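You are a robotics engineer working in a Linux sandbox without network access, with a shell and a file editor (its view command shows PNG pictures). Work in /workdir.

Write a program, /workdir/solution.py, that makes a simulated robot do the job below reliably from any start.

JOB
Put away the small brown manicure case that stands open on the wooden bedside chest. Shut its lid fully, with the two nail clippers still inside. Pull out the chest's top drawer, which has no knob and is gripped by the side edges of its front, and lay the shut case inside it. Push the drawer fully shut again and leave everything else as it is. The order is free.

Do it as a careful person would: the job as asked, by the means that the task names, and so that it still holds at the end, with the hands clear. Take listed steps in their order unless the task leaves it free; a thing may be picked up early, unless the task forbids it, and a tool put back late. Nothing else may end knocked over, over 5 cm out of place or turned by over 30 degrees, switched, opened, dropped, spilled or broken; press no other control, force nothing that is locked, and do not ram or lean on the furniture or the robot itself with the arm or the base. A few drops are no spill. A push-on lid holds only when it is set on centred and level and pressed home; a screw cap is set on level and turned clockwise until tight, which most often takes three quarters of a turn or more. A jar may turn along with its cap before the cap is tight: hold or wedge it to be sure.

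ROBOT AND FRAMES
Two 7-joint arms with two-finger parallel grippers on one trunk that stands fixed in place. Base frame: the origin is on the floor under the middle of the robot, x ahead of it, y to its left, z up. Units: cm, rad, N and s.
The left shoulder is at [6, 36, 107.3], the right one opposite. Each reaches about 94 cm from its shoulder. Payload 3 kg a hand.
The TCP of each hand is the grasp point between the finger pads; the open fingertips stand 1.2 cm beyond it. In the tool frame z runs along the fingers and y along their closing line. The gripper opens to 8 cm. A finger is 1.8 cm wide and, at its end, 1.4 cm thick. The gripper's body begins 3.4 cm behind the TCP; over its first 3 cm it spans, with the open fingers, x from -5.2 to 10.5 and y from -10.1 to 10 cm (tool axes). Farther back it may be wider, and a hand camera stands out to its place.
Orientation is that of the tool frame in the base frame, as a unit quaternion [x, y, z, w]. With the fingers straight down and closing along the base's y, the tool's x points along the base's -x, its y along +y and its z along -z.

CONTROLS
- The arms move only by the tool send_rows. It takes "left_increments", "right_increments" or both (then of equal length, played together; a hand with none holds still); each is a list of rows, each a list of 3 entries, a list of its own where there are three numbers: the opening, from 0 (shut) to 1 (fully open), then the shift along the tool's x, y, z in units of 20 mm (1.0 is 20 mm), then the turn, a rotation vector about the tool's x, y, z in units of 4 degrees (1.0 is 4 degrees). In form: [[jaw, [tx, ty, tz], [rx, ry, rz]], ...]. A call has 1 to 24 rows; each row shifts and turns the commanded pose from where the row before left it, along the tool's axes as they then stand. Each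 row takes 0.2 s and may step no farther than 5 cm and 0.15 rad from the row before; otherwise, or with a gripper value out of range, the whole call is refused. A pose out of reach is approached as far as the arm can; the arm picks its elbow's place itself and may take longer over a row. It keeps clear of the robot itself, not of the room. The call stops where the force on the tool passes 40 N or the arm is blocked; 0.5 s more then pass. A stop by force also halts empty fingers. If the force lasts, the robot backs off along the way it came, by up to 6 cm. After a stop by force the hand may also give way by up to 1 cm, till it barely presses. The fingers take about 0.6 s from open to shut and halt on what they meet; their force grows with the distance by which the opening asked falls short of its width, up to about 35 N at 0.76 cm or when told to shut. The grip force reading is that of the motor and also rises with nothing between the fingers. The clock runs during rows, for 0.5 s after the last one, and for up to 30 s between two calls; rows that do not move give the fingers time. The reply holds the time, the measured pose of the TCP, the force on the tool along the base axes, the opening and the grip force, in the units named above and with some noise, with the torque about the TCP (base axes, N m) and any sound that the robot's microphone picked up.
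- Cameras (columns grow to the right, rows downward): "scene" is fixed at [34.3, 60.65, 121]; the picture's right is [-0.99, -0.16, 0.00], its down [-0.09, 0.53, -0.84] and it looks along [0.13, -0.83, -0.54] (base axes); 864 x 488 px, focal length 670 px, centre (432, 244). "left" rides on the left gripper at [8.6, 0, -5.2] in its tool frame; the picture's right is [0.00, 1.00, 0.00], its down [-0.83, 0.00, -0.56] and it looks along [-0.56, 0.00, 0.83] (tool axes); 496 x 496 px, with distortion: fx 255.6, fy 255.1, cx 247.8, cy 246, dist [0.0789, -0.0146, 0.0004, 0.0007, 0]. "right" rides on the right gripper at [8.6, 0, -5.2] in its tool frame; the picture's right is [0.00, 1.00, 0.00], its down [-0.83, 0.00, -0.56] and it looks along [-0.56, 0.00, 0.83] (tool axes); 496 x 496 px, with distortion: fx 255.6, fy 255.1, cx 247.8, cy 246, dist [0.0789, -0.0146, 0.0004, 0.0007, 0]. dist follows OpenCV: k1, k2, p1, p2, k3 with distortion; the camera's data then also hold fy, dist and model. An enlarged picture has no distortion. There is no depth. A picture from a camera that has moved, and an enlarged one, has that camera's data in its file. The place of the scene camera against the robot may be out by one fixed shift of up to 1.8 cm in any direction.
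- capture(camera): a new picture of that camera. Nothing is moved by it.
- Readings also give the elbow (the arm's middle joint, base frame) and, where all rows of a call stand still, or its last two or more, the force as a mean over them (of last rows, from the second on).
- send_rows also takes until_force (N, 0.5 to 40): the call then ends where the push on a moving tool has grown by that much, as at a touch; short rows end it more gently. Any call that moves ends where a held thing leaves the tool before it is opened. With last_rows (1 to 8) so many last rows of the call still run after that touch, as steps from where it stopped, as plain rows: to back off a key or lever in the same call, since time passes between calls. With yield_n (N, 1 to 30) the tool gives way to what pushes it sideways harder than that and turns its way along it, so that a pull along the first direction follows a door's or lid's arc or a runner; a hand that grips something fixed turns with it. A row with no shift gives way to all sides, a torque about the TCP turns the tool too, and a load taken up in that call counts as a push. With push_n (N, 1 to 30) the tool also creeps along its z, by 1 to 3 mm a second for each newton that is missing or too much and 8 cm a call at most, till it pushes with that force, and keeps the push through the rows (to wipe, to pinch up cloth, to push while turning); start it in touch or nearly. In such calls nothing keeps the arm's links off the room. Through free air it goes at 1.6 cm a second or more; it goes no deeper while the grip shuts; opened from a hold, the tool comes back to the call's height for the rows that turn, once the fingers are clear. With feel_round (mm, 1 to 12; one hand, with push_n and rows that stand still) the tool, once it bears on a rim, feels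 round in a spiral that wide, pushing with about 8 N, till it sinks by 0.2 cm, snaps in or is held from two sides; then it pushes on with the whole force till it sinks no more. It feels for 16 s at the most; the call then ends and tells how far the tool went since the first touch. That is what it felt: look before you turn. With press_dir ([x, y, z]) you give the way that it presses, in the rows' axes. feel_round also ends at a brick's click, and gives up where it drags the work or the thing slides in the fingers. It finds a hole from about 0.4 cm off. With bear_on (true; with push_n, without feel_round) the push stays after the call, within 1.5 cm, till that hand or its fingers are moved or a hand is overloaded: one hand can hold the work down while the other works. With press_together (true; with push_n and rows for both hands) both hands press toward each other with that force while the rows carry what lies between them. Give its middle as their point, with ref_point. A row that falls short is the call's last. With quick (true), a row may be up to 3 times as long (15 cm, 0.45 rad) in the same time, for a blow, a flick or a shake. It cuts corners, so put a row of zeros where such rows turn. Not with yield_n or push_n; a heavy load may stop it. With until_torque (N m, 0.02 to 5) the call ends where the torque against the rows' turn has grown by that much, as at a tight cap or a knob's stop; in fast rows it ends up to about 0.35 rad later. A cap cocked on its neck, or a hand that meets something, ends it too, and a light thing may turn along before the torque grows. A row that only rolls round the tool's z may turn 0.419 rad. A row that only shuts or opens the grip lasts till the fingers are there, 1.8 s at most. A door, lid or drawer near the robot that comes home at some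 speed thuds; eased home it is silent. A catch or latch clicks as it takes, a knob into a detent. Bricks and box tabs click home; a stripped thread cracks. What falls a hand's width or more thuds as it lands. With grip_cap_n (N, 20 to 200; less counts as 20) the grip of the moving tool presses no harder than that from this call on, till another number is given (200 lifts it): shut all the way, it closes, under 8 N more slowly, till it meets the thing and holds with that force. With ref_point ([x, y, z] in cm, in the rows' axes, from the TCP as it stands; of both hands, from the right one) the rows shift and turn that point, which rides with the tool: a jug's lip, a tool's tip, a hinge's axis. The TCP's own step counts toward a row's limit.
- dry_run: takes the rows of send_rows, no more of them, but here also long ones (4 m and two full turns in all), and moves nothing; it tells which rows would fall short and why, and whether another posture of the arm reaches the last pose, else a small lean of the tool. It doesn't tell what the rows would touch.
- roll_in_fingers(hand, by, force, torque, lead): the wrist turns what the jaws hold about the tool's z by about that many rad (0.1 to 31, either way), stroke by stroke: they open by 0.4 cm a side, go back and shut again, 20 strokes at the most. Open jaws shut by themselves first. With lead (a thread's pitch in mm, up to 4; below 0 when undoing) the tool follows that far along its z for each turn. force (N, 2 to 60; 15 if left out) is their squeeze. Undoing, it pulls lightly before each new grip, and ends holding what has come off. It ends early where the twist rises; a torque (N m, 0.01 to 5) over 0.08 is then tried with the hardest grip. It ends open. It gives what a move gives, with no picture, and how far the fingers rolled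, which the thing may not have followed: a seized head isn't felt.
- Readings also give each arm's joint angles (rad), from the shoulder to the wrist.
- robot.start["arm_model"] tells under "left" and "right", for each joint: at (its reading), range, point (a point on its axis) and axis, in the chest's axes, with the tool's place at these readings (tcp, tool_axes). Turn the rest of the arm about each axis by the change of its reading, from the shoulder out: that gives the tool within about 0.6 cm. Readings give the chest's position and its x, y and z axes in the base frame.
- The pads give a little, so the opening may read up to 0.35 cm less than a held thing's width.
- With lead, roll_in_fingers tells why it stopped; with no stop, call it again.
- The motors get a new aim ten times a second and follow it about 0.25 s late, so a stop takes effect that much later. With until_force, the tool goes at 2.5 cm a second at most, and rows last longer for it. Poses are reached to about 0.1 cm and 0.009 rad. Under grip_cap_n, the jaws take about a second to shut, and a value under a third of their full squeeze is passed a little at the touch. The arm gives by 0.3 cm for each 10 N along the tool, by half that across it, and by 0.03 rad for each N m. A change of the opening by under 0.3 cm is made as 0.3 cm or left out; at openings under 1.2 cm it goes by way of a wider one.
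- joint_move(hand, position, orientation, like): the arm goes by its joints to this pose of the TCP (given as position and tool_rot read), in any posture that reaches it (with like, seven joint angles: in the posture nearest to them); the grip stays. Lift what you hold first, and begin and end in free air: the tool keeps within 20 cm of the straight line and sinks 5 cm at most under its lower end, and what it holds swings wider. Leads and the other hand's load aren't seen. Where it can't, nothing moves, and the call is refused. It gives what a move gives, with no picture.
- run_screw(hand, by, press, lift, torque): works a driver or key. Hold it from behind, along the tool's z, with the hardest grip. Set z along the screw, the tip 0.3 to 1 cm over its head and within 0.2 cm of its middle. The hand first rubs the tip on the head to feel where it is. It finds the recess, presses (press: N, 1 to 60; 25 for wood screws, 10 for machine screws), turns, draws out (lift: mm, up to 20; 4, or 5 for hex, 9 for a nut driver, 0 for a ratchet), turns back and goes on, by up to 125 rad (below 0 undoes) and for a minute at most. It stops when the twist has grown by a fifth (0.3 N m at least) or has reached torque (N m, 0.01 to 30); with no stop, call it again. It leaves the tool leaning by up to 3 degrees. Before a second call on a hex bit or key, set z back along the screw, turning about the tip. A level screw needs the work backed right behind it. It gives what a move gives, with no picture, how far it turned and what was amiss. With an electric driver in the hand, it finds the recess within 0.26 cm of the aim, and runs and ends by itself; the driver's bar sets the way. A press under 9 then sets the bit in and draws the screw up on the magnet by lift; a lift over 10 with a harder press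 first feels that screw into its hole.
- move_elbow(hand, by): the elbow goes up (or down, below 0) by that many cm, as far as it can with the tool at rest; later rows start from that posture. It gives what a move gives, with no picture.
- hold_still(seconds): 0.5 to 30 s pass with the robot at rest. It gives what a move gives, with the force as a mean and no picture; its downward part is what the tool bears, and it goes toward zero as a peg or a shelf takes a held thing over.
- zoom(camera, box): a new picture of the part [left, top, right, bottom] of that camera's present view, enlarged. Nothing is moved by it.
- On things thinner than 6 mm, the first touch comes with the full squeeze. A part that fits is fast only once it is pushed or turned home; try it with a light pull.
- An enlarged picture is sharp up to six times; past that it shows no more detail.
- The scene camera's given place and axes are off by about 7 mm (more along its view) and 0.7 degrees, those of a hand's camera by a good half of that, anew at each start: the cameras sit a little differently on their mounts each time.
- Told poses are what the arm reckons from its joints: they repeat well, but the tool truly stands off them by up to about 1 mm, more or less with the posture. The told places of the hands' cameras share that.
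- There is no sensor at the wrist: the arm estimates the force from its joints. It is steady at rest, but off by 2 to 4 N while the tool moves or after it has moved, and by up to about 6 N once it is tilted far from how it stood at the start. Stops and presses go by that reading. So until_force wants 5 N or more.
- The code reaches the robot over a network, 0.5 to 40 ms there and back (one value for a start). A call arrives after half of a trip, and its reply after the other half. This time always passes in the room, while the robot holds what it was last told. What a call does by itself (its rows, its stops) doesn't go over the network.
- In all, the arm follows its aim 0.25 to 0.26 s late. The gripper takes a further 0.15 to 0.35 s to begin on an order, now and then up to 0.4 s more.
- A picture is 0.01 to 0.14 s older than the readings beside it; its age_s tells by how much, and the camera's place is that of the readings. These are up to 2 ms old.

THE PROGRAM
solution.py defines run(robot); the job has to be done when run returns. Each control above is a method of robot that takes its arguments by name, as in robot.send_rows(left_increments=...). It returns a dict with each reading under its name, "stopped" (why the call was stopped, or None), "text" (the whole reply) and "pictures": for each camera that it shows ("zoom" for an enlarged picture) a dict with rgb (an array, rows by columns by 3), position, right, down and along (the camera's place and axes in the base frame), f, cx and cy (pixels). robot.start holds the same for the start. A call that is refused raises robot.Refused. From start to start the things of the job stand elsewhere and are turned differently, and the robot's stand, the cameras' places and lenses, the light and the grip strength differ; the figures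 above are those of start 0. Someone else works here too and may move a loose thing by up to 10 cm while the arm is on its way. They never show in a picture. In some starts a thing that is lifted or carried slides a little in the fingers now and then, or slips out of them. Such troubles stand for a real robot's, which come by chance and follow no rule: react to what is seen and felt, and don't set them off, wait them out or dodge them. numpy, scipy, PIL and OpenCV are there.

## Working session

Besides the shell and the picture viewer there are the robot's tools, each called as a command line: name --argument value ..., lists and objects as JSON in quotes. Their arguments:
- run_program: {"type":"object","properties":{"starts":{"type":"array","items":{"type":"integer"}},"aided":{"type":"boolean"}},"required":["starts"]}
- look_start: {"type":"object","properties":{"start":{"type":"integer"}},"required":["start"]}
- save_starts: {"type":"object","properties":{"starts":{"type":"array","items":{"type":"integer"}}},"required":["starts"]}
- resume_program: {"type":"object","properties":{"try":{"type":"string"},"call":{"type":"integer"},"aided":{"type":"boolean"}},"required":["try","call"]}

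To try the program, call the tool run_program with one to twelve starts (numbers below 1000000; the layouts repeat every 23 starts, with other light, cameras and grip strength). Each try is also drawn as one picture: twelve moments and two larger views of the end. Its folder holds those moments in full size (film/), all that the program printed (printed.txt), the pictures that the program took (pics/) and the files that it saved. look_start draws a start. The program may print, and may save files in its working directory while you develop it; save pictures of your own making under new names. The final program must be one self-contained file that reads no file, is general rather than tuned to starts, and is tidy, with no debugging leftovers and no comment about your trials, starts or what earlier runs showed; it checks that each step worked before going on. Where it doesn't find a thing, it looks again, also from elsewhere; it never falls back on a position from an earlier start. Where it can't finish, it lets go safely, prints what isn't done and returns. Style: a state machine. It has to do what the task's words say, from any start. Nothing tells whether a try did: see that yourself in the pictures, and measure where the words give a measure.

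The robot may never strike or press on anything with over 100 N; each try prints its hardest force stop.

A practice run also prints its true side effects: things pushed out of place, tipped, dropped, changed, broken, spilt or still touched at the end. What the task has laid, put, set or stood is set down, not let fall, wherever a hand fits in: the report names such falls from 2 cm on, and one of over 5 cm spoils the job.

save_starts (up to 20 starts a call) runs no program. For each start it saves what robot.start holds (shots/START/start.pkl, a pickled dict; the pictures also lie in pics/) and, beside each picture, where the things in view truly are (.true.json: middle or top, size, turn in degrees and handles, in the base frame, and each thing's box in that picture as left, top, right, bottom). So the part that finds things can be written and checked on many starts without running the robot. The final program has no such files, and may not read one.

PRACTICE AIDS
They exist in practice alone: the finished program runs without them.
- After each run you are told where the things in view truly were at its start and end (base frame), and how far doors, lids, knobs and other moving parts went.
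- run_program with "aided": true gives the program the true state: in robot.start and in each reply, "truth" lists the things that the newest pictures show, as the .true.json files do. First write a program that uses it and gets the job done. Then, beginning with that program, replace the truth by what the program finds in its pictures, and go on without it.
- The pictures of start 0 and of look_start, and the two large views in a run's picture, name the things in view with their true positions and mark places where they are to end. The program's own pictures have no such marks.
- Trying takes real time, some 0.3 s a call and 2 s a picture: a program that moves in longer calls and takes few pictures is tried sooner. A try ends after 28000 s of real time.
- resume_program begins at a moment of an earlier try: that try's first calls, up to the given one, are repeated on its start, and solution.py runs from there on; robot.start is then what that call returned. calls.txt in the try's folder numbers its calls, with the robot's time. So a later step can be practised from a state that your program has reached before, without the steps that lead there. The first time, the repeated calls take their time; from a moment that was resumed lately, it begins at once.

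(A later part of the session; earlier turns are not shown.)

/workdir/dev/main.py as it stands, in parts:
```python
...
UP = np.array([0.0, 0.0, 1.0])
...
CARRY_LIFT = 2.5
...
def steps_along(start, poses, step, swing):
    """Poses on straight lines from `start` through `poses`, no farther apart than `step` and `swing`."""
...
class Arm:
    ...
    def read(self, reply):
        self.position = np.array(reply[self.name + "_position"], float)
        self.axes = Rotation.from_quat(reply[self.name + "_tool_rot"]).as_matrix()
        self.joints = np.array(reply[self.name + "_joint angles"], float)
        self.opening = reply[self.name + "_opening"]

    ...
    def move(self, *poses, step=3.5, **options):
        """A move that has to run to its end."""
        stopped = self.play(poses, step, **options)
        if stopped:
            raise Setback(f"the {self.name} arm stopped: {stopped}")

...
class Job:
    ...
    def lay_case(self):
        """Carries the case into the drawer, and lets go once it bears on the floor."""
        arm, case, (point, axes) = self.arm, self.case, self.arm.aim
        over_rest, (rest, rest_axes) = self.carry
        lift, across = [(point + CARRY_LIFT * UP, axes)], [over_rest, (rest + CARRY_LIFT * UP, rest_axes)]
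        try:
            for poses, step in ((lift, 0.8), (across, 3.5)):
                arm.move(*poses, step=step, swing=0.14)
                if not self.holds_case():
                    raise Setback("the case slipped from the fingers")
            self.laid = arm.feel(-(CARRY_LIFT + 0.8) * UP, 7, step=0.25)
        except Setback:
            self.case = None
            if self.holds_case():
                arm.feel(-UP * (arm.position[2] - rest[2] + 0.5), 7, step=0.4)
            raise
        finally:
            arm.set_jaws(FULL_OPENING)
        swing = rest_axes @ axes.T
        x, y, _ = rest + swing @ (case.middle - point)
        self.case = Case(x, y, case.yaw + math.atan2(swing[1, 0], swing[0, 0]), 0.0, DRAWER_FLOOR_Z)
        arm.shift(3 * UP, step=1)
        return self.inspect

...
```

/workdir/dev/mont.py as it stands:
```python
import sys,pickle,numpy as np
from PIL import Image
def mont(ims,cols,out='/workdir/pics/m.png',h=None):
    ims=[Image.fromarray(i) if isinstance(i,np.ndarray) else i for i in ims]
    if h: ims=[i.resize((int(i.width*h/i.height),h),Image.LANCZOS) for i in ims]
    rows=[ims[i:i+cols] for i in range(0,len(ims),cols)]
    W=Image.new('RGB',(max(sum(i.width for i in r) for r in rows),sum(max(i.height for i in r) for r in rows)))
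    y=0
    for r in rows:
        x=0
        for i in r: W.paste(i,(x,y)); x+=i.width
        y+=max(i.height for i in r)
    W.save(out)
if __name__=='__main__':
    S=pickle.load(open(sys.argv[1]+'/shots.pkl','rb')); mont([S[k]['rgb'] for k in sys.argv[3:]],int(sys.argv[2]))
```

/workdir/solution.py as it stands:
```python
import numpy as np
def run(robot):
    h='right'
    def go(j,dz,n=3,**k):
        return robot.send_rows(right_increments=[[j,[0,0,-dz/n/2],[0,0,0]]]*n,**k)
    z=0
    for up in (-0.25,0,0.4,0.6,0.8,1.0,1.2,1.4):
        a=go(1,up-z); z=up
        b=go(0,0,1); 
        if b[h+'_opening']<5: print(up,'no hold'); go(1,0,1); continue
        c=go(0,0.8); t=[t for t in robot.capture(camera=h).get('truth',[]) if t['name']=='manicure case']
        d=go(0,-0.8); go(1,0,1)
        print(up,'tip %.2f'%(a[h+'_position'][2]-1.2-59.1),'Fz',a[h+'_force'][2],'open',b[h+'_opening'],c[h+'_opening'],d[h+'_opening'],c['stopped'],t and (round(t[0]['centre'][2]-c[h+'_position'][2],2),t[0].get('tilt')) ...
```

resume_program --try "027_start710" --call 50 --aided true

```text
start 710: the program ran to its end; ended at 149 s after 48 calls; force stops 0; side effects: none; picture: runs/031_start710/film.png
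truly, at the start (base frame, cm): brown manicure case lid middle [78.5, -22.8, 63.4], turned to 85.1 degrees (shut 0.0, open 180.0); bedside chest top drawer middle [78.9, -20.1, 47.0], slid to 0.0 (shut 0.0, open 33.0); manicure case middle [74.9, -22.6, 59.6], turned -94.0 degrees; drawer lock middle [61.4, -40.9, 52.9], turned to -0.0 degrees (shut 0.0, open 90.0); brown set pusher elastic middle [78.1, -22.6, 65.2], slid to -0.0 (shut 0.0, open 0.6); brown set large clipper elastic middle [73.7, -21.0, 59.7], slid to 0.24 (shut 0.0, open 0.6); brown set ear pick elastic middle [78.2, -22.6, 64.2], slid to -0.0 (shut 0.0, open 0.6); brown case clasp button middle [71.7, -22.4, 59.9], slid to -0.0 (shut 0.0, open 0.2); large nail clipper middle [73.7, -20.8, 59.5], turned -94.0 degrees; brown set large nail clipper lever middle [73.6, -21.5, 59.8], turned to -0.0 degrees (shut 0.0, open 174.0); brown set large nail clipper jaw middle [73.6, -21.3, 59.7], turned to -0.0 degrees (shut 0.0, open 2.0); brown set spare elastic middle [75.1, -21.1, 59.4], slid to -0.0 (shut 0.0, open 0.6); brown set tweezers elastic middle [78.3, -22.6, 63.0], slid to -0.0 (shut 0.0, open 0.6); brown set small clipper elastic middle [76.4, -21.2, 59.7], slid to 0.24 (shut 0.0, open 0.6); small nail clipper middle [76.4, -21.1, 59.5], turned -94.0 degrees; brown set small nail clipper lever middle [76.3, -21.7, 59.8], turned to -0.0 degrees (shut 0.0, open 174.0)
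truly, at the end (base frame, cm): brown manicure case lid middle [75.1, -22.5, 60.9], turned to 1.0 degrees (shut 0.0, open 180.0); bedside chest top drawer middle [54.1, -20.1, 47.0], slid to 24.83 (shut 0.0, open 33.0); manicure case middle [75.1, -22.5, 59.6], turned -93.0 degrees; inside of the bedside chest top drawer top [51.2, -20.7, 44.3], turned -90.0 degrees; brown set tweezers elastic middle [75.4, -22.3, 60.7], slid to -0.0 (shut 0.0, open 0.6); brown set ear pick elastic middle [74.3, -22.2, 60.7], slid to -0.0 (shut 0.0, open 0.6); brown set file elastic middle [76.7, -22.4, 60.6], slid to -0.0 (shut 0.0, open 0.6); brown set pusher elastic middle [73.2, -22.2, 60.7], slid to -0.0 (shut 0.0, open 0.6); brown set small nail clipper lever middle [76.5, -21.6, 59.8], turned to -0.0 degrees (shut 0.0, open 174.0); brown set large nail clipper lever middle [73.8, -21.4, 59.8], turned to -0.0 degrees (shut 0.0, open 174.0); brown set small nail clipper jaw middle [76.5, -21.5, 59.7], turned to -0.0 degrees (shut 0.0, open 2.0); brown set large nail clipper jaw middle [73.8, -21.3, 59.7], turned to -0.0 degrees (shut 0.0, open 2.0); brown case clasp button middle [71.9, -22.3, 59.9], slid to -0.0 (shut 0.0, open 0.2); brown set spare elastic middle [75.2, -21.0, 59.4], slid to -0.0 (shut 0.0, open 0.6); brown set small clipper elastic middle [76.5, -21.1, 59.7], slid to 0.24 (shut 0.0, open 0.6); brown set large clipper elastic middle [73.8, -21.0, 59.7], slid to 0.24 (shut 0.0, open 0.6)
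truly, parts that move: brown manicure case lid turns from 0 (shut) to 180 (open) degrees: 85.1 at the start, 0 to 85.1 on the way, 1 at the end; bedside chest top drawer slides from 0 (shut) to 330 (open) mm: 0 at the start, 0 to 248.3 on the way, 248.3 at the end; drawer lock turns from 0 (shut) to 90 (open) degrees: -0 at the start, -0 to -0 on the way, -0 at the end; brown set pusher elastic slides from 0 (shut) to 6 (open) mm: -0 at the start, -0 to -0 on the way, -0 at the end; brown set large clipper elastic slides from 0 (shut) to 6 (open) mm: 2.4 at the start, 2.4 to 2.4 on the way, 2.4 at the end; brown set ear pick elastic slides from 0 (shut) to 6 (open) mm: -0 at the start, -0 to -0 on the way, -0 at the end; brown case clasp button slides from 0 (shut) to 2 (open) mm: -0 at the start, -0 to -0 on the way, -0 at the end; brown set large nail clipper lever turns from 0 (shut) to 174 (open) degrees: -0 at the start, -0 to -0 on the way, -0 at the end
-0.25 tip 0.10 Fz 0.6 open 5.95 5.95 5.95 None (-0.81, 0)
0 tip 0.38 Fz -1.1 open 5.93 5.93 5.93 None (-1.03, 0)
0.4 tip 0.71 Fz -0.7 open 5.93 5.93 5.93 None (-1.41, 0)
0.6 tip 0.96 Fz 0.7 open 5.9 5.9 5.9 None (-1.6, 0)
0.8 tip 1.20 Fz -0.4 open 5.88 5.88 5.88 None (-1.88, 0)
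1.0 tip 1.40 Fz 0.0 open 5.84 5.84 5.84 None (-2.16, 0)
1.2 tip 1.63 Fz -0.5 open 5.78 5.78 5.78 None (-2.28, 0)
1.4 tip 1.75 Fz 0.2 open 5.78 5.78 5.78 None (-2.44, 0)
```

```bash
cd /workdir/dev; cp main.py main_v6.py; cp main.py ../solution.py; md5sum ../solution.py; awk 'length>120' ../solution.py | wc -l; tail -3 ../solution.py
```

```text
53315abea257a0e0244856b240ad3cb6  ../solution.py
0

def run(robot):
    Job(robot).run()
```

run_program --starts '[723,724,725,726,727,728,729,730,731,732,733,734]'

```text
start 723: the program ran to its end; ended at 150 s after 71 calls; force stops 0; side effects: none; picture: runs/032_start723/film.png
truly, at the start (base frame, cm): brown manicure case lid middle [68.0, -24.5, 63.4], turned to 85.1 degrees (shut 0.0, open 180.0); bedside chest top drawer middle [78.9, -20.1, 47.0], slid to 0.0 (shut 0.0, open 33.0); manicure case middle [67.4, -21.0, 59.6], turned -171.0 degrees; brown set file elastic middle [68.1, -24.4, 61.7], slid to -0.0 (shut 0.0, open 0.6); brown set small nail clipper lever middle [68.6, -22.1, 59.8], turned to -0.0 degrees (shut 0.0, open 174.0); brown set small nail clipper jaw middle [68.7, -22.1, 59.7], turned to -0.0 degrees (shut 0.0, open 2.0); brown case clasp button middle [66.8, -17.8, 59.9], slid to -0.0 (shut 0.0, open 0.2); brown set small clipper elastic middle [69.0, -22.0, 59.7], slid to 0.24 (shut 0.0, open 0.6); brown set large nail clipper lever middle [68.2, -19.4, 59.8], turned to -0.0 degrees (shut 0.0, open 174.0); small nail clipper middle [69.2, -22.0, 59.5], turned -171.0 degrees; brown set large nail clipper jaw middle [68.3, -19.4, 59.7], turned to -0.0 degrees (shut 0.0, open 2.0); brown set spare elastic middle [68.8, -20.8, 59.4], slid to -0.0 (shut 0.0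, open 0.6); brown set large clipper elastic middle [68.6, -19.4, 59.7], slid to 0.24 (shut 0.0, open 0.6); large nail clipper middle [68.8, -19.3, 59.5], turned -171.0 degrees; drawer lock middle [61.4, -40.9, 52.9], turned to -0.0 degrees (shut 0.0, open 90.0)
truly, at the end (base frame, cm): bedside chest top drawer middle [78.9, -20.1, 47.0], slid to -0.0 (shut 0.0, open 33.0)
truly, parts that move: brown manicure case lid turns from 0 (shut) to 180 (open) degrees: 85.1 at the start, 0 to 85.1 on the way, 1 at the end; bedside chest top drawer slides from 0 (shut) to 330 (open) mm: 0 at the start, 0 to 248.7 on the way, -0 at the end; brown set file elastic slides from 0 (shut) to 6 (open) mm: -0 at the start, -0 to -0 on the way, -0 at the end; brown set small nail clipper lever turns from 0 (shut) to 174 (open) degrees: -0 at the start, -0 to -0 on the way, -0 at the end; brown set small nail clipper jaw turns from 0 (shut) to 2 (open) degrees: -0 at the start, -0 to -0 on the way, -0 at the end; brown case clasp button slides from 0 (shut) to 2 (open) mm: -0 at the start, -0 to -0 on the way, -0 at the end; brown set small clipper elastic slides from 0 (shut) to 6 (open) mm: 2.4 at the start, 2.4 to 2.4 on the way, 2.4 at the end; brown set large nail clipper lever turns from 0 (shut) to 174 (open) degrees: -0 at the start, -0 to -0 on the way, -0 at the end
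The shut case lies in the shut drawer.

start 724: the program ran to its end; ended at 156 s after 73 calls; force stops 0; side effects: none; picture: runs/032_start724/film.png
truly, at the start (base frame, cm): brown manicure case lid middle [69.7, -22.6, 63.4], turned to 85.1 degrees (shut 0.0, open 180.0); bedside chest top drawer middle [78.9, -25.1, 47.0], slid to 0.0 (shut 0.0, open 33.0); manicure case middle [70.6, -26.1, 59.6], turned 15.0 degrees; brown set ear pick elastic middle [69.6, -23.0, 64.2], slid to -0.0 (shut 0.0, open 0.6); brown set tweezers elastic middle [69.5, -22.8, 63.0], slid to -0.0 (shut 0.0, open 0.6); brown set file elastic middle [69.5, -22.8, 61.7], slid to -0.0 (shut 0.0, open 0.6); brown set small nail clipper lever middle [69.3, -25.0, 59.8], turned to -0.0 degrees (shut 0.0, open 174.0); brown set small clipper elastic middle [68.9, -25.2, 59.7], slid to 0.24 (shut 0.0, open 0.6); brown set small nail clipper jaw middle [69.2, -25.1, 59.7], turned to -0.0 degrees (shut 0.0, open 2.0); small nail clipper middle [68.7, -25.2, 59.5], turned 15.0 degrees; brown set spare elastic middle [69.2, -26.4, 59.4], slid to -0.0 (shut 0.0, open 0.6); brown set large clipper elastic middle [69.6, -27.8, 59.7], slid to 0.24 (shut 0.0, open 0.6); brown set large nail clipper lever middle [70.0, -27.7, 59.8], turned to -0.0 degrees (shut 0.0, open 174.0); brown set large nail clipper jaw middle [69.9, -27.7, 59.7], turned to -0.0 degrees (shut 0.0, open 2.0); large nail clipper middle [69.4, -27.8, 59.5], turned 15.0 degrees; drawer lock middle [61.4, -45.9, 52.9], turned to -0.0 degrees (shut 0.0, open 90.0)
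truly, at the end (base frame, cm): bedside chest top drawer middle [78.9, -25.1, 47.0], slid to 0.0 (shut 0.0, open 33.0); drawer lock middle [61.4, -45.9, 52.9], turned to -0.0 degrees (shut 0.0, open 90.0); ear pick middle [86.9, -28.5, 59.2], turned -105.0 degrees
truly, parts that move: brown manicure case lid turns from 0 (shut) to 180 (open) degrees: 85.1 at the start, -0 to 85.1 on the way, 1 at the end; bedside chest top drawer slides from 0 (shut) to 330 (open) mm: 0 at the start, 0 to 251.7 on the way, 0 at the end; brown set ear pick elastic slides from 0 (shut) to 6 (open) mm: -0 at the start, -0 to -0 on the way, -0 at the end; brown set tweezers elastic slides from 0 (shut) to 6 (open) mm: -0 at the start, -0 to -0 on the way, -0 at the end; brown set file elastic slides from 0 (shut) to 6 (open) mm: -0 at the start, -0 to -0 on the way, -0 at the end; brown set small nail clipper lever turns from 0 (shut) to 174 (open) degrees: -0 at the start, -0 to -0 on the way, -0 at the end; brown set small clipper elastic slides from 0 (shut) to 6 (open) mm: 2.4 at the start, 2.4 to 2.4 on the way, 2.4 at the end; brown set small nail clipper jaw turns from 0 (shut) to 2 (open) degrees: -0 at the start, -0 to -0 on the way, -0 at the end
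The shut case lies in the shut drawer.

start 725: the program ran to its end; ended at 220 s after 108 calls; force stops 0; side effects: large clipper was pushed out of place; small clipper was pushed out of place; picture: runs/032_start725/film.png
truly, at the start (base frame, cm): brown manicure case lid middle [73.3, 6.1, 63.4], turned to 85.1 degrees (shut 0.0, open 180.0); bedside chest top drawer middle [77.1, 20.4, 47.0], slid to 0.0 (shut 0.0, open 33.0); manicure case middle [70.9, 8.8, 59.6], turned -138.0 degrees; brown set pusher elastic middle [73.2, 6.6, 65.2], slid to -0.0 (shut 0.0, open 0.6); brown set ear pick elastic middle [73.3, 6.5, 64.2], slid to -0.0 (shut 0.0, open 0.6); brown set tweezers elastic middle [73.3, 6.4, 63.0], slid to -0.0 (shut 0.0, open 0.6); brown set file elastic middle [73.4, 6.3, 61.7], slid to -0.0 (shut 0.0, open 0.6); brown set small nail clipper lever middle [72.5, 8.5, 59.8], turned to -0.0 degrees (shut 0.0, open 174.0); brown set small nail clipper jaw middle [72.6, 8.5, 59.7], turned to -0.0 degrees (shut 0.0, open 2.0); brown case clasp button middle [68.7, 11.1, 59.9], slid to -0.0 (shut 0.0, open 0.2); brown set small clipper elastic middle [72.9, 8.8, 59.7], slid to 0.24 (shut 0.0, open 0.6); brown set large nail clipper lever middle [70.7, 10.5, 59.8], turned to -0.0 degrees (shut 0.0, open 174.0); small nail clipper middle [73.0, 8.9, 59.5], turned -138.0 degrees; brown set large nail clipper jaw middle [70.8, 10.6, 59.7], turned to -0.0 degrees (shut 0.0, open 2.0); brown set spare elastic middle [72.0, 9.7, 59.4], slid to -0.0 (shut 0.0, open 0.6); brown set large clipper elastic middle [71.0, 10.8, 59.7], slid to 0.24 (shut 0.0, open 0.6)
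truly, at the end (base frame, cm): brown manicure case lid middle [72.5, 20.3, 44.7], turned to 1.0 degrees (shut 0.0, open 180.0); bedside chest top drawer middle [77.1, 20.4, 47.0], slid to 0.0 (shut 0.0, open 33.0); manicure case middle [72.5, 20.3, 45.9], turned 46.0 degrees; drawer lock middle [79.4, -6.7, 52.9], turned to -0.0 degrees (shut 0.0, open 90.0); brown set small clipper elastic middle [72.5, 18.3, 46.1], slid to -0.0 (shut 0.0, open 0.6); brown set large clipper elastic middle [70.5, 20.2, 46.1], slid to -0.0 (shut 0.0, open 0.6); brown case clasp button middle [70.2, 22.5, 45.7], slid to -0.0 (shut 0.0, open 0.2); ear pick middle [88.9, 27.4, 59.2], turned -60.0 degrees; desk lamp middle [51.0, -82.0, 97.8], turned -37.0 degrees
truly, parts that move: brown manicure case lid turns from 0 (shut) to 180 (open) degrees: 85.1 at the start, 0.1 to 85.1 on the way, 1 at the end; bedside chest top drawer slides from 0 (shut) to 330 (open) mm: 0 at the start, 0 to 245.5 on the way, 0 at the end; brown set pusher elastic slides from 0 (shut) to 6 (open) mm: -0 at the start, -0 to -0 on the way, -0 at the end; brown set ear pick elastic slides from 0 (shut) to 6 (open) mm: -0 at the start, -0 to -0 on the way, -0 at the end; brown set tweezers elastic slides from 0 (shut) to 6 (open) mm: -0 at the start, -0 to -0 on the way, -0 at the end; brown set file elastic slides from 0 (shut) to 6 (open) mm: -0 at the start, -0 to -0 on the way, -0 at the end; brown set small nail clipper lever turns from 0 (shut) to 174 (open) degrees: -0 at the start, -0 to 0.9 on the way, 0.9 at the end; brown set small nail clipper jaw turns from 0 (shut) to 2 (open) degrees: -0 at the start, -0 to -0 on the way, -0 at the end
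lay_case: the left arm stopped: stopped in row 5 (left hand): the held thing left the tool; the commanded pose is now the measured one
lay_case: the left arm stopped: stopped in row 5 (left hand): the held thing left the tool; the commanded pose is now the measured one
The shut case lies in the shut drawer.

start 726: the program ran to its end; ended at 152 s after 73 calls; force stops 0; side effects: none; picture: runs/032_start726/film.png
truly, at the start (base frame, cm): brown manicure case lid middle [76.1, -45.4, 63.4], turned to 85.1 degrees (shut 0.0, open 180.0); bedside chest top drawer middle [88.9, -40.1, 47.0], slid to 0.0 (shut 0.0, open 33.0); manicure case middle [76.7, -41.9, 59.6], turned 170.0 degrees; brown case clasp button middle [77.3, -38.7, 59.9], slid to -0.0 (shut 0.0, open 0.2)
truly, at the end (base frame, cm): bedside chest top drawer middle [88.9, -40.1, 47.0], slid to -0.0 (shut 0.0, open 33.0); manicure case middle [85.8, -40.9, 44.8], turned 180.0 degrees; drawer lock middle [71.4, -60.9, 52.9], turned to -0.0 degrees (shut 0.0, open 90.0); brown case clasp button middle [85.8, -37.7, 45.1], slid to -0.0 (shut 0.0, open 0.2); ear pick middle [103.4, -43.5, 59.2], turned -105.0 degrees
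truly, parts that move: brown manicure case lid turns from 0 (shut) to 180 (open) degrees: 85.1 at the start, -0 to 85.1 on the way, 1 at the end; bedside chest top drawer slides from 0 (shut) to 330 (open) mm: 0 at the start, 0 to 254.4 on the way, -0 at the end; brown case clasp button slides from 0 (shut) to 2 (open) mm: -0 at the start, -0 to -0 on the way, -0 at the end; brown set large nail clipper lever turns from 0 (shut) to 174 (open) degrees: -0 at the start, -0 to -0 on the way, -0 at the end; brown set large clipper elastic slides from 0 (shut) to 6 (open) mm: 2.4 at the start, 2.4 to 2.4 on the way, 2.4 at the end; brown set small nail clipper lever turns from 0 (shut) to 174 (open) degrees: -0 at the start, -0 to -0 on the way, -0 at the end; brown set small clipper elastic slides from 0 (shut) to 6 (open) mm: 2.4 at the start, 2.4 to 2.4 on the way, 2.4 at the end; drawer lock turns from 0 (shut) to 90 (open) degrees: -0 at the start, -0 to -0 on the way, -0 at the end
The shut case lies in the shut drawer.

start 727: the program ran to its end; ended at 179 s after 87 calls; force stops 0; side effects: none; picture: runs/032_start727/film.png
truly, at the start (base frame, cm): brown manicure case lid middle [73.4, -24.6, 63.4], turned to 85.1 degrees (shut 0.0, open 180.0); bedside chest top drawer middle [78.9, -20.1, 47.0], slid to 0.0 (shut 0.0, open 33.0); manicure case middle [71.7, -21.5, 59.6], turned -152.0 degrees; brown case clasp button middle [70.2, -18.7, 59.9], slid to -0.0 (shut 0.0, open 0.2); brown set file elastic middle [73.5, -24.5, 61.7], slid to -0.0 (shut 0.0, open 0.6); brown set large nail clipper lever middle [72.0, -19.8, 59.8], turned to -0.0 degrees (shut 0.0, open 174.0); brown set large clipper elastic middle [72.4, -19.6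, 59.7], slid to 0.24 (shut 0.0, open 0.6); brown set large nail clipper jaw middle [72.1, -19.7, 59.7], turned to -0.0 degrees (shut 0.0, open 2.0); large nail clipper middle [72.5, -19.5, 59.5], turned -152.0 degrees; drawer lock middle [61.4, -40.9, 52.9], turned to -0.0 degrees (shut 0.0, open 90.0); brown set spare elastic middle [73.0, -20.8, 59.4], slid to -0.0 (shut 0.0, open 0.6); brown set small nail clipper lever middle [73.2, -22.2, 59.8], turned to -0.0 degrees (shut 0.0, open 174.0); brown set small nail clipper jaw middle [73.3, -22.2, 59.7], turned to -0.0 degrees (shut 0.0, open 2.0); brown set small clipper elastic middle [73.6, -22.0, 59.7], slid to 0.24 (shut 0.0, open 0.6); small nail clipper middle [73.8, -21.9, 59.5], turned -152.0 degrees; ear pick middle [85.1, -23.5, 59.2], turned -105.0 degrees
truly, at the end (base frame, cm): bedside chest top drawer middle [78.9, -20.1, 47.0], slid to -0.0 (shut 0.0, open 33.0)
truly, parts that move: brown manicure case lid turns from 0 (shut) to 180 (open) degrees: 85.1 at the start, 0 to 85.1 on the way, 1 at the end; bedside chest top drawer slides from 0 (shut) to 330 (open) mm: 0 at the start, 0 to 251.1 on the way, -0 at the end; brown case clasp button slides from 0 (shut) to 2 (open) mm: -0 at the start, -0 to -0 on the way, -0 at the end; brown set file elastic slides from 0 (shut) to 6 (open) mm: -0 at the start, -0 to -0 on the way, -0 at the end; brown set large nail clipper lever turns from 0 (shut) to 174 (open) degrees: -0 at the start, -0 to -0 on the way, -0 at the end; brown set large clipper elastic slides from 0 (shut) to 6 (open) mm: 2.4 at the start, 2.4 to 2.4 on the way, 2.4 at the end; brown set large nail clipper jaw turns from 0 (shut) to 2 (open) degrees: -0 at the start, -0 to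 -0 on the way, -0 at the end; drawer lock turns from 0 (shut) to 90 (open) degrees: -0 at the start, -0 to -0 on the way, -0 at the end
lay_case: the right arm stopped: stopped in row 5 (right hand): the held thing left the tool; the commanded pose is now the measured one
The shut case lies in the shut drawer.

start 728: the program ran to its end; ended at 150 s after 72 calls; force stops 0; side effects: none; picture: runs/032_start728/film.png
truly, at the start (base frame, cm): brown manicure case lid middle [71.7, 13.8, 63.4], turned to 85.0 degrees (shut 0.0, open 180.0); bedside chest top drawer middle [84.2, 27.5, 47.0], slid to 0.0 (shut 0.0, open 33.0); manicure case middle [75.0, 15.1, 59.6], turned 111.0 degrees; drawer lock middle [86.4, 0.3, 52.9], turned to -0.0 degrees (shut 0.0, open 90.0)
truly, at the end (base frame, cm): brown manicure case lid middle [77.2, 29.8, 46.1], turned to 1.0 degrees (shut 0.0, open 180.0); bedside chest top drawer middle [84.2, 27.5, 47.0], slid to -0.0 (shut 0.0, open 33.0); manicure case middle [77.2, 29.8, 44.8], turned -136.0 degrees; drawer lock middle [86.4, 0.3, 52.9], turned to -0.0 degrees (shut 0.0, open 90.0); desk lamp middle [58.0, -74.9, 97.8], turned -37.0 degrees; desk lamp cord middle [70.8, -64.9, 78.4]; brown case clasp button middle [74.9, 32.1, 45.1], slid to -0.0 (shut 0.0, open 0.2)
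truly, parts that move: brown manicure case lid turns from 0 (shut) to 180 (open) degrees: 85 at the start, -0 to 85 on the way, 1 at the end; bedside chest top drawer slides from 0 (shut) to 330 (open) mm: 0 at the start, 0 to 245.9 on the way, -0 at the end; drawer lock turns from 0 (shut) to 90 (open) degrees: -0 at the start, -0 to -0 on the way, -0 at the end; brown set ear pick elastic slides from 0 (shut) to 6 (open) mm: -0 at the start, -0 to -0 on the way, -0 at the end; brown set tweezers elastic slides from 0 (shut) to 6 (open) mm: -0 at the start, -0 to -0 on the way, -0 at the end; brown case clasp button slides from 0 (shut) to 2 (open) mm: -0 at the start, -0 to -0 on the way, -0 at the end; brown set file elastic slides from 0 (shut) to 6 (open) mm: -0 at the start, -0 to -0 on the way, -0 at the end; brown set large nail clipper lever turns from 0 (shut) to 174 (open) degrees: -0 at the start, -0 to -0 on the way, -0 at the end
The shut case lies in the shut drawer.

start 729: the program ran to its end; ended at 155 s after 73 calls; force stops 0; side effects: none; picture: runs/032_start729/film.png
truly, at the start (base frame, cm): brown manicure case lid middle [67.1, 4.2, 63.4], turned to 85.1 degrees (shut 0.0, open 180.0); bedside chest top drawer middle [77.1, 20.4, 47.0], slid to 0.0 (shut 0.0, open 33.0); manicure case middle [68.7, 7.4, 59.6], turned 153.0 degrees; brown case clasp button middle [70.2, 10.3, 59.9], slid to -0.0 (shut 0.0, open 0.2); brown set large nail clipper lever middle [70.3, 8.2, 59.8], turned to -0.0 degrees (shut 0.0, open 174.0); brown set large nail clipper jaw middle [70.3, 8.1, 59.7], turned to -0.0 degrees (shut 0.0, open 2.0); brown set tweezers elastic middle [67.3, 4.3, 63.0], slid to -0.0 (shut 0.0, open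 0.6); brown set large clipper elastic middle [70.6, 8.0, 59.7], slid to 0.24 (shut 0.0, open 0.6); large nail clipper middle [70.8, 7.9, 59.5], turned 153.0 degrees; brown set file elastic middle [67.3, 4.2, 61.7], slid to -0.0 (shut 0.0, open 0.6); brown set spare elastic middle [70.0, 6.7, 59.4], slid to -0.0 (shut 0.0, open 0.6); brown set small nail clipper lever middle [69.0, 5.8, 59.8], turned to -0.0 degrees (shut 0.0, open 174.0); brown set small nail clipper jaw middle [69.1, 5.7, 59.7], turned to -0.0 degrees (shut 0.0, open 2.0); brown set small clipper elastic middle [69.4, 5.6, 59.7], slid to 0.24 (shut 0.0, open 0.6); small nail clipper middle [69.5, 5.5, 59.5], turned 153.0 degrees; ear pick middle [89.5, 28.0, 59.2], turned -60.0 degrees
truly, at the end (base frame, cm): brown manicure case lid middle [72.6, 20.2, 46.1], turned to 1.0 degrees (shut 0.0, open 180.0); bedside chest top drawer middle [77.1, 20.4, 47.0], slid to -0.0 (shut 0.0, open 33.0); manicure case middle [72.6, 20.2, 44.8], turned -135.0 degrees; drawer lock middle [79.4, -6.7, 52.9], turned to -0.0 degrees (shut 0.0, open 90.0); brown case clasp button middle [70.3, 22.5, 45.1], slid to -0.0 (shut 0.0, open 0.2); ear pick middle [89.5, 28.0, 59.2], turned -60.0 degrees
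truly, parts that move: brown manicure case lid turns from 0 (shut) to 180 (open) degrees: 85.1 at the start, 0.1 to 85.1 on the way, 1 at the end; bedside chest top drawer slides from 0 (shut) to 330 (open) mm: 0 at the start, 0 to 249 on the way, -0 at the end; brown case clasp button slides from 0 (shut) to 2 (open) mm: -0 at the start, -0 to -0 on the way, -0 at the end; brown set large nail clipper lever turns from 0 (shut) to 174 (open) degrees: -0 at the start, -0 to -0 on the way, -0 at the end; brown set large nail clipper jaw turns from 0 (shut) to 2 (open) degrees: -0 at the start, -0 to -0 on the way, -0 at the end; brown set tweezers elastic slides from 0 (shut) to 6 (open) mm: -0 at the start, -0 to -0 on the way, -0 at the end; brown set large clipper elastic slides from 0 (shut) to 6 (open) mm: 2.4 at the start, 2.4 to 2.4 on the way, 2.4 at the end; brown set file elastic slides from 0 (shut) to 6 (open) mm: -0 at the start, -0 to -0 on the way, -0 at the end
The shut case lies in the shut drawer.

start 730: the program ran to its end; ended at 156 s after 74 calls; force stops 0; side effects: none; picture: runs/032_start730/film.png
truly, at the start (base frame, cm): brown manicure case lid middle [71.6, -19.6, 63.4], turned to 85.1 degrees (shut 0.0, open 180.0); bedside chest top drawer middle [78.9, -20.1, 47.0], slid to 0.0 (shut 0.0, open 33.0); manicure case middle [74.9, -20.9, 59.6], turned 68.0 degrees; drawer lock middle [61.4, -40.9, 52.9], turned to -0.0 degrees (shut 0.0, open 90.0); brown set spare elastic middle [74.4, -22.2, 59.4], slid to -0.0 (shut 0.0, open 0.6); brown set large clipper elastic middle [75.7, -22.8, 59.7], slid to 0.24 (shut 0.0, open 0.6); large nail clipper middle [75.6, -22.9, 59.5], turned 68.0 degrees; brown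 set large nail clipper lever middle [75.8, -22.4, 59.8], turned to -0.0 degrees (shut 0.0, open 174.0); brown set large nail clipper jaw middle [75.8, -22.5, 59.7], turned to -0.0 degrees (shut 0.0, open 2.0)
truly, at the end (base frame, cm): bedside chest top drawer middle [78.9, -20.1, 47.0], slid to -0.0 (shut 0.0, open 33.0); ear pick middle [87.0, -23.5, 59.2], turned -105.0 degrees
truly, parts that move: brown manicure case lid turns from 0 (shut) to 180 (open) degrees: 85.1 at the start, 0 to 85.1 on the way, 1 at the end; bedside chest top drawer slides from 0 (shut) to 330 (open) mm: 0 at the start, 0 to 250.9 on the way, -0 at the end; drawer lock turns from 0 (shut) to 90 (open) degrees: -0 at the start, -0 to -0 on the way, -0 at the end; brown set spare elastic slides from 0 (shut) to 6 (open) mm: -0 at the start, -0 to -0 on the way, -0 at the end; brown set large clipper elastic slides from 0 (shut) to 6 (open) mm: 2.4 at the start, 2.4 to 2.4 on the way, 2.4 at the end; brown set large nail clipper lever turns from 0 (shut) to 174 (open) degrees: -0 at the start, -0 to -0 on the way, -0 at the end; brown set large nail clipper jaw turns from 0 (shut) to 2 (open) degrees: -0 at the start, -0 to -0 on the way, -0 at the end; brown case clasp button slides from 0 (shut) to 2 (open) mm: -0 at the start, -0 to -0 on the way, -0 at the end
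The shut case lies in the shut drawer.

start 731: the program ran to its end; ended at 174 s after 83 calls; force stops 0; side effects: none; picture: runs/032_start731/film.png
truly, at the start (base frame, cm): brown manicure case lid middle [72.1, 17.4, 63.4], turned to 85.1 degrees (shut 0.0, open 180.0); bedside chest top drawer middle [77.1, 20.4, 47.0], slid to 0.0 (shut 0.0, open 33.0); manicure case middle [75.0, 15.4, 59.6], turned 57.0 degrees; drawer lock middle [79.4, -6.7, 52.9], turned to -0.0 degrees (shut 0.0, open 90.0); brown set large clipper elastic middle [75.4, 13.4, 59.7], slid to 0.24 (shut 0.0, open 0.6); large nail clipper middle [75.3, 13.3, 59.5], turned 57.0 degrees; brown set large nail clipper lever middle [75.6, 13.8, 59.8], turned to -0.0 degrees (shut 0.0, open 174.0); brown set large nail clipper jaw middle [75.6, 13.7, 59.7], turned to -0.0 degrees (shut 0.0, open 2.0); brown set spare elastic middle [74.2, 14.2, 59.4], slid to -0.0 (shut 0.0, open 0.6); brown case clasp button middle [77.7, 13.7, 59.9], slid to -0.0 (shut 0.0, open 0.2); brown set small clipper elastic middle [73.2, 14.9, 59.7], slid to 0.24 (shut 0.0, open 0.6); small nail clipper middle [73.1, 14.8, 59.5], turned 57.0 degrees; brown set small nail clipper lever middle [73.4, 15.3, 59.8], turned to -0.0 degrees (shut 0.0, open 174.0); brown set small nail clipper jaw middle [73.3, 15.2, 59.7], turned to -0.0 degrees (shut 0.0, open 2.0)
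truly, at the end (base frame, cm): brown manicure case lid middle [72.1, 20.4, 46.1], turned to 1.0 degrees (shut 0.0, open 180.0); bedside chest top drawer middle [77.1, 20.4, 47.0], slid to -0.0 (shut 0.0, open 33.0); manicure case middle [72.1, 20.4, 44.8], turned 46.0 degrees; drawer lock middle [79.4, -6.7, 52.9], turned to -0.0 degrees (shut 0.0, open 90.0); desk lamp middle [51.0, -82.0, 97.8], turned -37.0 degrees
truly, parts that move: brown manicure case lid turns from 0 (shut) to 180 (open) degrees: 85.1 at the start, 0 to 85.1 on the way, 1 at the end; bedside chest top drawer slides from 0 (shut) to 330 (open) mm: 0 at the start, 0 to 248.5 on the way, -0 at the end; drawer lock turns from 0 (shut) to 90 (open) degrees: -0 at the start, -0 to -0 on the way, -0 at the end; brown set large clipper elastic slides from 0 (shut) to 6 (open) mm: 2.4 at the start, 2.4 to 2.4 on the way, 2.4 at the end; brown set large nail clipper lever turns from 0 (shut) to 174 (open) degrees: -0 at the start, -0 to -0 on the way, -0 at the end; brown set large nail clipper jaw turns from 0 (shut) to 2 (open) degrees: -0 at the start, -0 to -0 on the way, -0 at the end; brown set spare elastic slides from 0 (shut) to 6 (open) mm: -0 at the start, -0 to -0 on the way, -0 at the end; brown case clasp button slides from 0 (shut) to 2 (open) mm: -0 at the start, -0 to -0 on the way, -0 at the end
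The shut case lies in the shut drawer.

start 732: the program ran to its end; ended at 150 s after 74 calls; force stops 0; side effects: none; picture: runs/032_start732/film.png
truly, at the start (base frame, cm): brown manicure case lid middle [81.7, 21.8, 63.4], turned to 85.1 degrees (shut 0.0, open 180.0); bedside chest top drawer middle [84.2, 27.5, 47.0], slid to 0.0 (shut 0.0, open 33.0); manicure case middle [81.3, 18.3, 59.6], turned -7.0 degrees; brown set pusher elastic middle [81.5, 21.5, 65.2], slid to -0.0 (shut 0.0, open 0.6); brown set ear pick elastic middle [81.5, 21.6, 64.2], slid to -0.0 (shut 0.0, open 0.6); brown set tweezers elastic middle [81.5, 21.7, 63.0], slid to -0.0 (shut 0.0, open 0.6); brown set file elastic middle [81.5, 21.8, 61.7], slid to -0.0 (shut 0.0, open 0.6); brown set small clipper elastic middle [80.0, 19.8, 59.7], slid to 0.24 (shut 0.0, open 0.6); small nail clipper middle [79.9, 19.8, 59.5], turned -7.0 degrees; brown set small nail clipper jaw middle [80.4, 19.7, 59.7], turned to -0.0 degrees (shut 0.0, open 2.0); brown set small nail clipper lever middle [80.5, 19.7, 59.8], turned to -0.0 degrees (shut 0.0, open 174.0); brown set spare elastic middle [79.9, 18.5, 59.4], slid to -0.0 (shut 0.0, open 0.6); brown set large clipper elastic middle [79.7, 17.1, 59.7], slid to 0.24 (shut 0.0, open 0.6); large nail clipper middle [79.5, 17.1, 59.5], turned -7.0 degrees; brown set large nail clipper jaw middle [80.0, 17.1, 59.7], turned to -0.0 degrees (shut 0.0, open 2.0); brown set large nail clipper lever middle [80.1, 17.1, 59.8], turned to -0.0 degrees (shut 0.0, open 174.0)
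truly, at the end (base frame, cm): brown manicure case lid middle [78.1, 30.9, 46.1], turned to 1.0 degrees (shut 0.0, open 180.0); bedside chest top drawer middle [84.2, 27.5, 47.0], slid to -0.0 (shut 0.0, open 33.0); manicure case middle [78.1, 30.9, 44.8], turned 46.0 degrees; drawer lock middle [86.4, 0.4, 52.9], turned to -0.0 degrees (shut 0.0, open 90.0); desk lamp middle [58.1, -74.9, 97.8], turned -37.0 degrees; desk lamp cord middle [70.9, -64.9, 78.4]
truly, parts that move: brown manicure case lid turns from 0 (shut) to 180 (open) degrees: 85.1 at the start, 0 to 85.1 on the way, 1 at the end; bedside chest top drawer slides from 0 (shut) to 330 (open) mm: 0 at the start, 0 to 248.8 on the way, -0 at the end; brown set pusher elastic slides from 0 (shut) to 6 (open) mm: -0 at the start, -0 to -0 on the way, -0 at the end; brown set ear pick elastic slides from 0 (shut) to 6 (open) mm: -0 at the start, -0 to -0 on the way, -0 at the end; brown set tweezers elastic slides from 0 (shut) to 6 (open) mm: -0 at the start, -0 to -0 on the way, -0 at the end; brown set file elastic slides from 0 (shut) to 6 (open) mm: -0 at the start, -0 to -0 on the way, -0 at the end; brown set small clipper elastic slides from 0 (shut) to 6 (open) mm: 2.4 at the start, 2.4 to 2.4 on the way, 2.4 at the end; brown set small nail clipper jaw turns from 0 (shut) to 2 (open) degrees: -0 at the start, -0 to -0 on the way, -0 at the end
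The shut case lies in the shut drawer.

start 733: the program ran to its end; ended at 154 s after 70 calls; force stops 0; side effects: none; picture: runs/032_start733/film.png
truly, at the start (base frame, cm): brown manicure case lid middle [78.5, -22.8, 63.4], turned to 85.1 degrees (shut 0.0, open 180.0); bedside chest top drawer middle [78.9, -20.1, 47.0], slid to 0.0 (shut 0.0, open 33.0); manicure case middle [74.9, -22.6, 59.6], turned -94.0 degrees; drawer lock middle [61.4, -40.9, 52.9], turned to -0.0 degrees (shut 0.0, open 90.0); brown case clasp button middle [71.7, -22.4, 59.9], slid to -0.0 (shut 0.0, open 0.2); brown set pusher elastic middle [78.1, -22.6, 65.2], slid to -0.0 (shut 0.0, open 0.6); brown set ear pick elastic middle [78.2, -22.6, 64.2], slid to -0.0 (shut 0.0, open 0.6); brown set large nail clipper lever middle [73.6, -21.5, 59.8], turned to -0.0 degrees (shut 0.0, open 174.0); brown set large nail clipper jaw middle [73.6, -21.3, 59.7], turned to -0.0 degrees (shut 0.0, open 2.0); brown set tweezers elastic middle [78.3, -22.6, 63.0], slid to -0.0 (shut 0.0, open 0.6); brown set large clipper elastic middle [73.7, -21.0, 59.7], slid to 0.24 (shut 0.0, open 0.6); large nail clipper middle [73.7, -20.8, 59.5], turned -94.0 degrees; brown set file elastic middle [78.4, -22.6, 61.7], slid to -0.0 (shut 0.0, open 0.6); brown set spare elastic middle [75.1, -21.1, 59.4], slid to -0.0 (shut 0.0, open 0.6); brown set small nail clipper lever middle [76.3, -21.7, 59.8], turned to -0.0 degrees (shut 0.0, open 174.0); brown set small nail clipper jaw middle [76.3, -21.6, 59.7], turned to -0.0 degrees (shut 0.0, open 2.0)
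truly, at the end (base frame, cm): bedside chest top drawer middle [78.9, -20.1, 47.0], slid to 0.0 (shut 0.0, open 33.0); ear pick middle [87.2, -23.5, 59.2], turned -105.0 degrees
truly, parts that move: brown manicure case lid turns from 0 (shut) to 180 (open) degrees: 85.1 at the start, -0 to 85.1 on the way, 1 at the end; bedside chest top drawer slides from 0 (shut) to 330 (open) mm: 0 at the start, 0 to 249.3 on the way, 0 at the end; drawer lock turns from 0 (shut) to 90 (open) degrees: -0 at the start, -0 to -0 on the way, -0 at the end; brown case clasp button slides from 0 (shut) to 2 (open) mm: -0 at the start, -0 to -0 on the way, -0 at the end; brown set pusher elastic slides from 0 (shut) to 6 (open) mm: -0 at the start, -0 to -0 on the way, -0 at the end; brown set ear pick elastic slides from 0 (shut) to 6 (open) mm: -0 at the start, -0 to -0 on the way, -0 at the end; brown set large nail clipper lever turns from 0 (shut) to 174 (open) degrees: -0 at the start, -0 to -0 on the way, -0 at the end; brown set large nail clipper jaw turns from 0 (shut) to 2 (open) degrees: -0 at the start, -0 to -0 on the way, -0 at the end
The shut case lies in the shut drawer.

start 734: the program ran to its end; ended at 155 s after 73 calls; force stops 0; side effects: none; picture: runs/032_start734/film.png
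truly, at the start (base frame, cm): brown manicure case lid middle [81.5, -24.9, 63.4], turned to 85.1 degrees (shut 0.0, open 180.0); bedside chest top drawer middle [83.9, -25.1, 47.0], slid to 0.0 (shut 0.0, open 33.0); manicure case middle [78.4, -26.6, 59.6], turned -62.0 degrees; drawer lock middle [66.4, -45.9, 52.9], turned to -0.0 degrees (shut 0.0, open 90.0); brown case clasp button middle [75.6, -28.1, 59.9], slid to -0.0 (shut 0.0, open 0.2); brown set large nail clipper lever middle [76.7, -26.3, 59.8], turned to -0.0 degrees (shut 0.0, open 174.0); brown set large nail clipper jaw middle [76.6, -26.2, 59.7], turned to -0.0 degrees (shut 0.0, open 2.0); brown set large clipper elastic middle [76.5, -25.9, 59.7], slid to 0.24 (shut 0.0, open 0.6); large nail clipper middle [76.4, -25.8, 59.5], turned -62.0 degrees; brown set spare elastic middle [77.7, -25.3, 59.4], slid to -0.0 (shut 0.0, open 0.6); brown set tweezers elastic middle [81.3, -24.8, 63.0], slid to -0.0 (shut 0.0, open 0.6)
truly, at the end (base frame, cm): bedside chest top drawer middle [83.9, -25.1, 47.0], slid to -0.0 (shut 0.0, open 33.0); drawer lock middle [66.4, -45.9, 52.9], turned to -0.0 degrees (shut 0.0, open 90.0); ear pick middle [91.5, -28.5, 59.2], turned -105.0 degrees
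truly, parts that move: brown manicure case lid turns from 0 (shut) to 180 (open) degrees: 85.1 at the start, 0 to 85.1 on the way, 1 at the end; bedside chest top drawer slides from 0 (shut) to 330 (open) mm: 0 at the start, 0 to 246.5 on the way, -0 at the end; drawer lock turns from 0 (shut) to 90 (open) degrees: -0 at the start, -0 to -0 on the way, -0 at the end; brown case clasp button slides from 0 (shut) to 2 (open) mm: -0 at the start, -0 to -0 on the way, -0 at the end; brown set large nail clipper lever turns from 0 (shut) to 174 (open) degrees: -0 at the start, -0 to -0 on the way, -0 at the end; brown set large nail clipper jaw turns from 0 (shut) to 2 (open) degrees: -0 at the start, -0 to -0 on the way, -0 at the end; brown set large clipper elastic slides from 0 (shut) to 6 (open) mm: 2.4 at the start, 2.4 to 2.4 on the way, 2.4 at the end; brown set spare elastic slides from 0 (shut) to 6 (open) mm: -0 at the start, -0 to -0 on the way, -0 at the end
The shut case lies in the shut drawer.
```

```bash
cd /workdir/runs/032_start725; sed -n '48,92p' calls.txt | tr '\n' ';'; echo; ls pics/*.png | xargs -n1 basename | tr '\n' ' '; cd /workdir/dev; python - <<'E'
import glob,cv2
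from mont import mont
fs=sorted(glob.glob('../runs/032_start725/pics/*_left.png'))[-13:]
ims=[]
for f in fs:
    im=cv2.imread(f)[...,::-1].copy(); im=cv2.convertScaleAbs(im,alpha=1.4); cv2.putText(im,f.split('/')[-1][:3],(10,40),0,1.3,(255,255,0),3); ims.append(im)
mont(ims,5,h=270)
E
```

```text
48 96.5 s joint_move;49 97.9 s send_rows;50 98.0 s capture;51 99.3 s send_rows;52 101.6 s send_rows;53 103.2 s send_rows;54 104.5 s send_rows;55 106.1 s send_rows;56 107.4 s send_rows;57 112.5 s send_rows;58 112.5 s capture;59 117.5 s send_rows;60 117.5 s capture;61 120.3 s send_rows;62 120.3 s capture;63 123.2 s send_rows;64 123.2 s capture;65 128.0 s send_rows;66 128.0 s capture;67 129.3 s send_rows;68 131.6 s send_rows;69 133.3 s send_rows;70 134.6 s send_rows;71 136.0 s send_rows;72 137.3 s send_rows;73 142.7 s send_rows;74 142.7 s capture;75 147.6 s send_rows;76 147.6 s capture;77 152.8 s send_rows;78 152.8 s capture;79 156.9 s send_rows;80 156.9 s capture;81 158.8 s send_rows;82 158.8 s capture;83 161.7 s send_rows;84 161.7 s capture;85 166.9 s send_rows;86 166.9 s capture;87 168.2 s send_rows;88 170.6 s send_rows;89 172.2 s send_rows;90 173.5 s send_rows;91 175.0 s send_rows;92 177.9 s send_rows;
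000_left.png 000_right.png 000_scene.png 004_left.png 006_left.png 009_left.png 011_left.png 014_left.png 023_left.png 026_left.png 031_left.png 057_left.png 059_left.png 064_left.png 074_left.png 077_left.png 079_left.png 081_left.png 084_left.png 093_left.png 096_left.png 098_left.png 101_left.png 103_left.png 105_left.png 108_left.png 119_left.png 121_left.png 
```

View /workdir/pics/m.png

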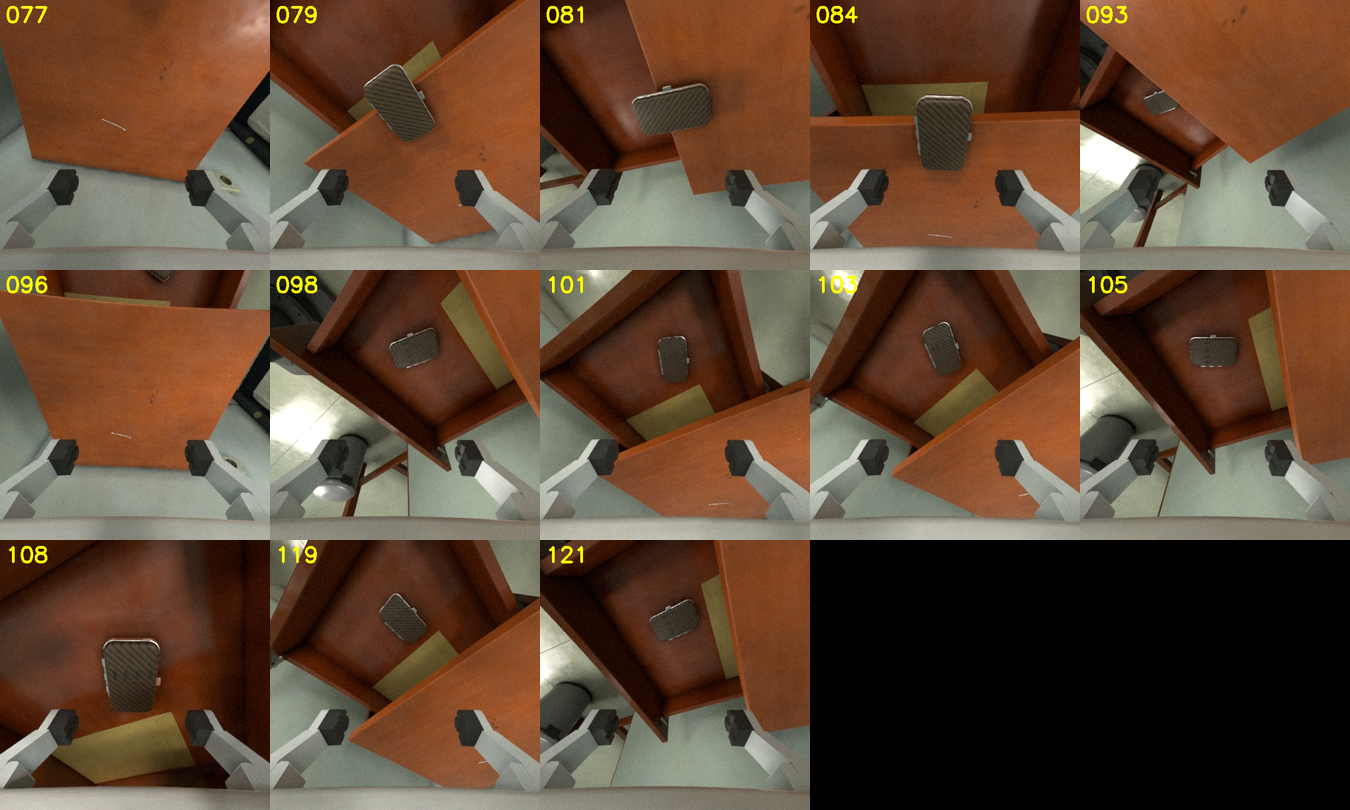

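```bash
cd /workdir/dev; python - <<'E'
s=open('main.py').read()
def rep(a,b):
    global s
    assert s.count(a)==1,(s.count(a),a)
    s=s.replace(a,b)
rep('''        lift, across = [(point + CARRY_LIFT * UP, axes)], [over_rest, (rest + CARRY_LIFT * UP, rest_axes)]
        try:
            for poses, step in ((lift, 0.8), (across, 3.5)):
                arm.move(*poses, step=step, swing=0.14)
''','''        lifted, lowered = (point + CARRY_LIFT * UP, axes), (rest + CARRY_LIFT * UP, rest_axes)
        across = steps_along(lifted, [over_rest], 2, 0.1)
        try:
            for poses, step in (([lifted], 0.8), ([*across, lowered], 3.5)):
                arm.move(*poses, step=step)
''')
open('main.py','w').write(s)
E
cp main.py main_v7.py; cp main.py ../solution.py; md5sum ../solution.py; awk 'length>120' ../solution.py | wc -l
```

```text
701fcaa71b184ab431c2ae08c4e45b3a  ../solution.py
0
```

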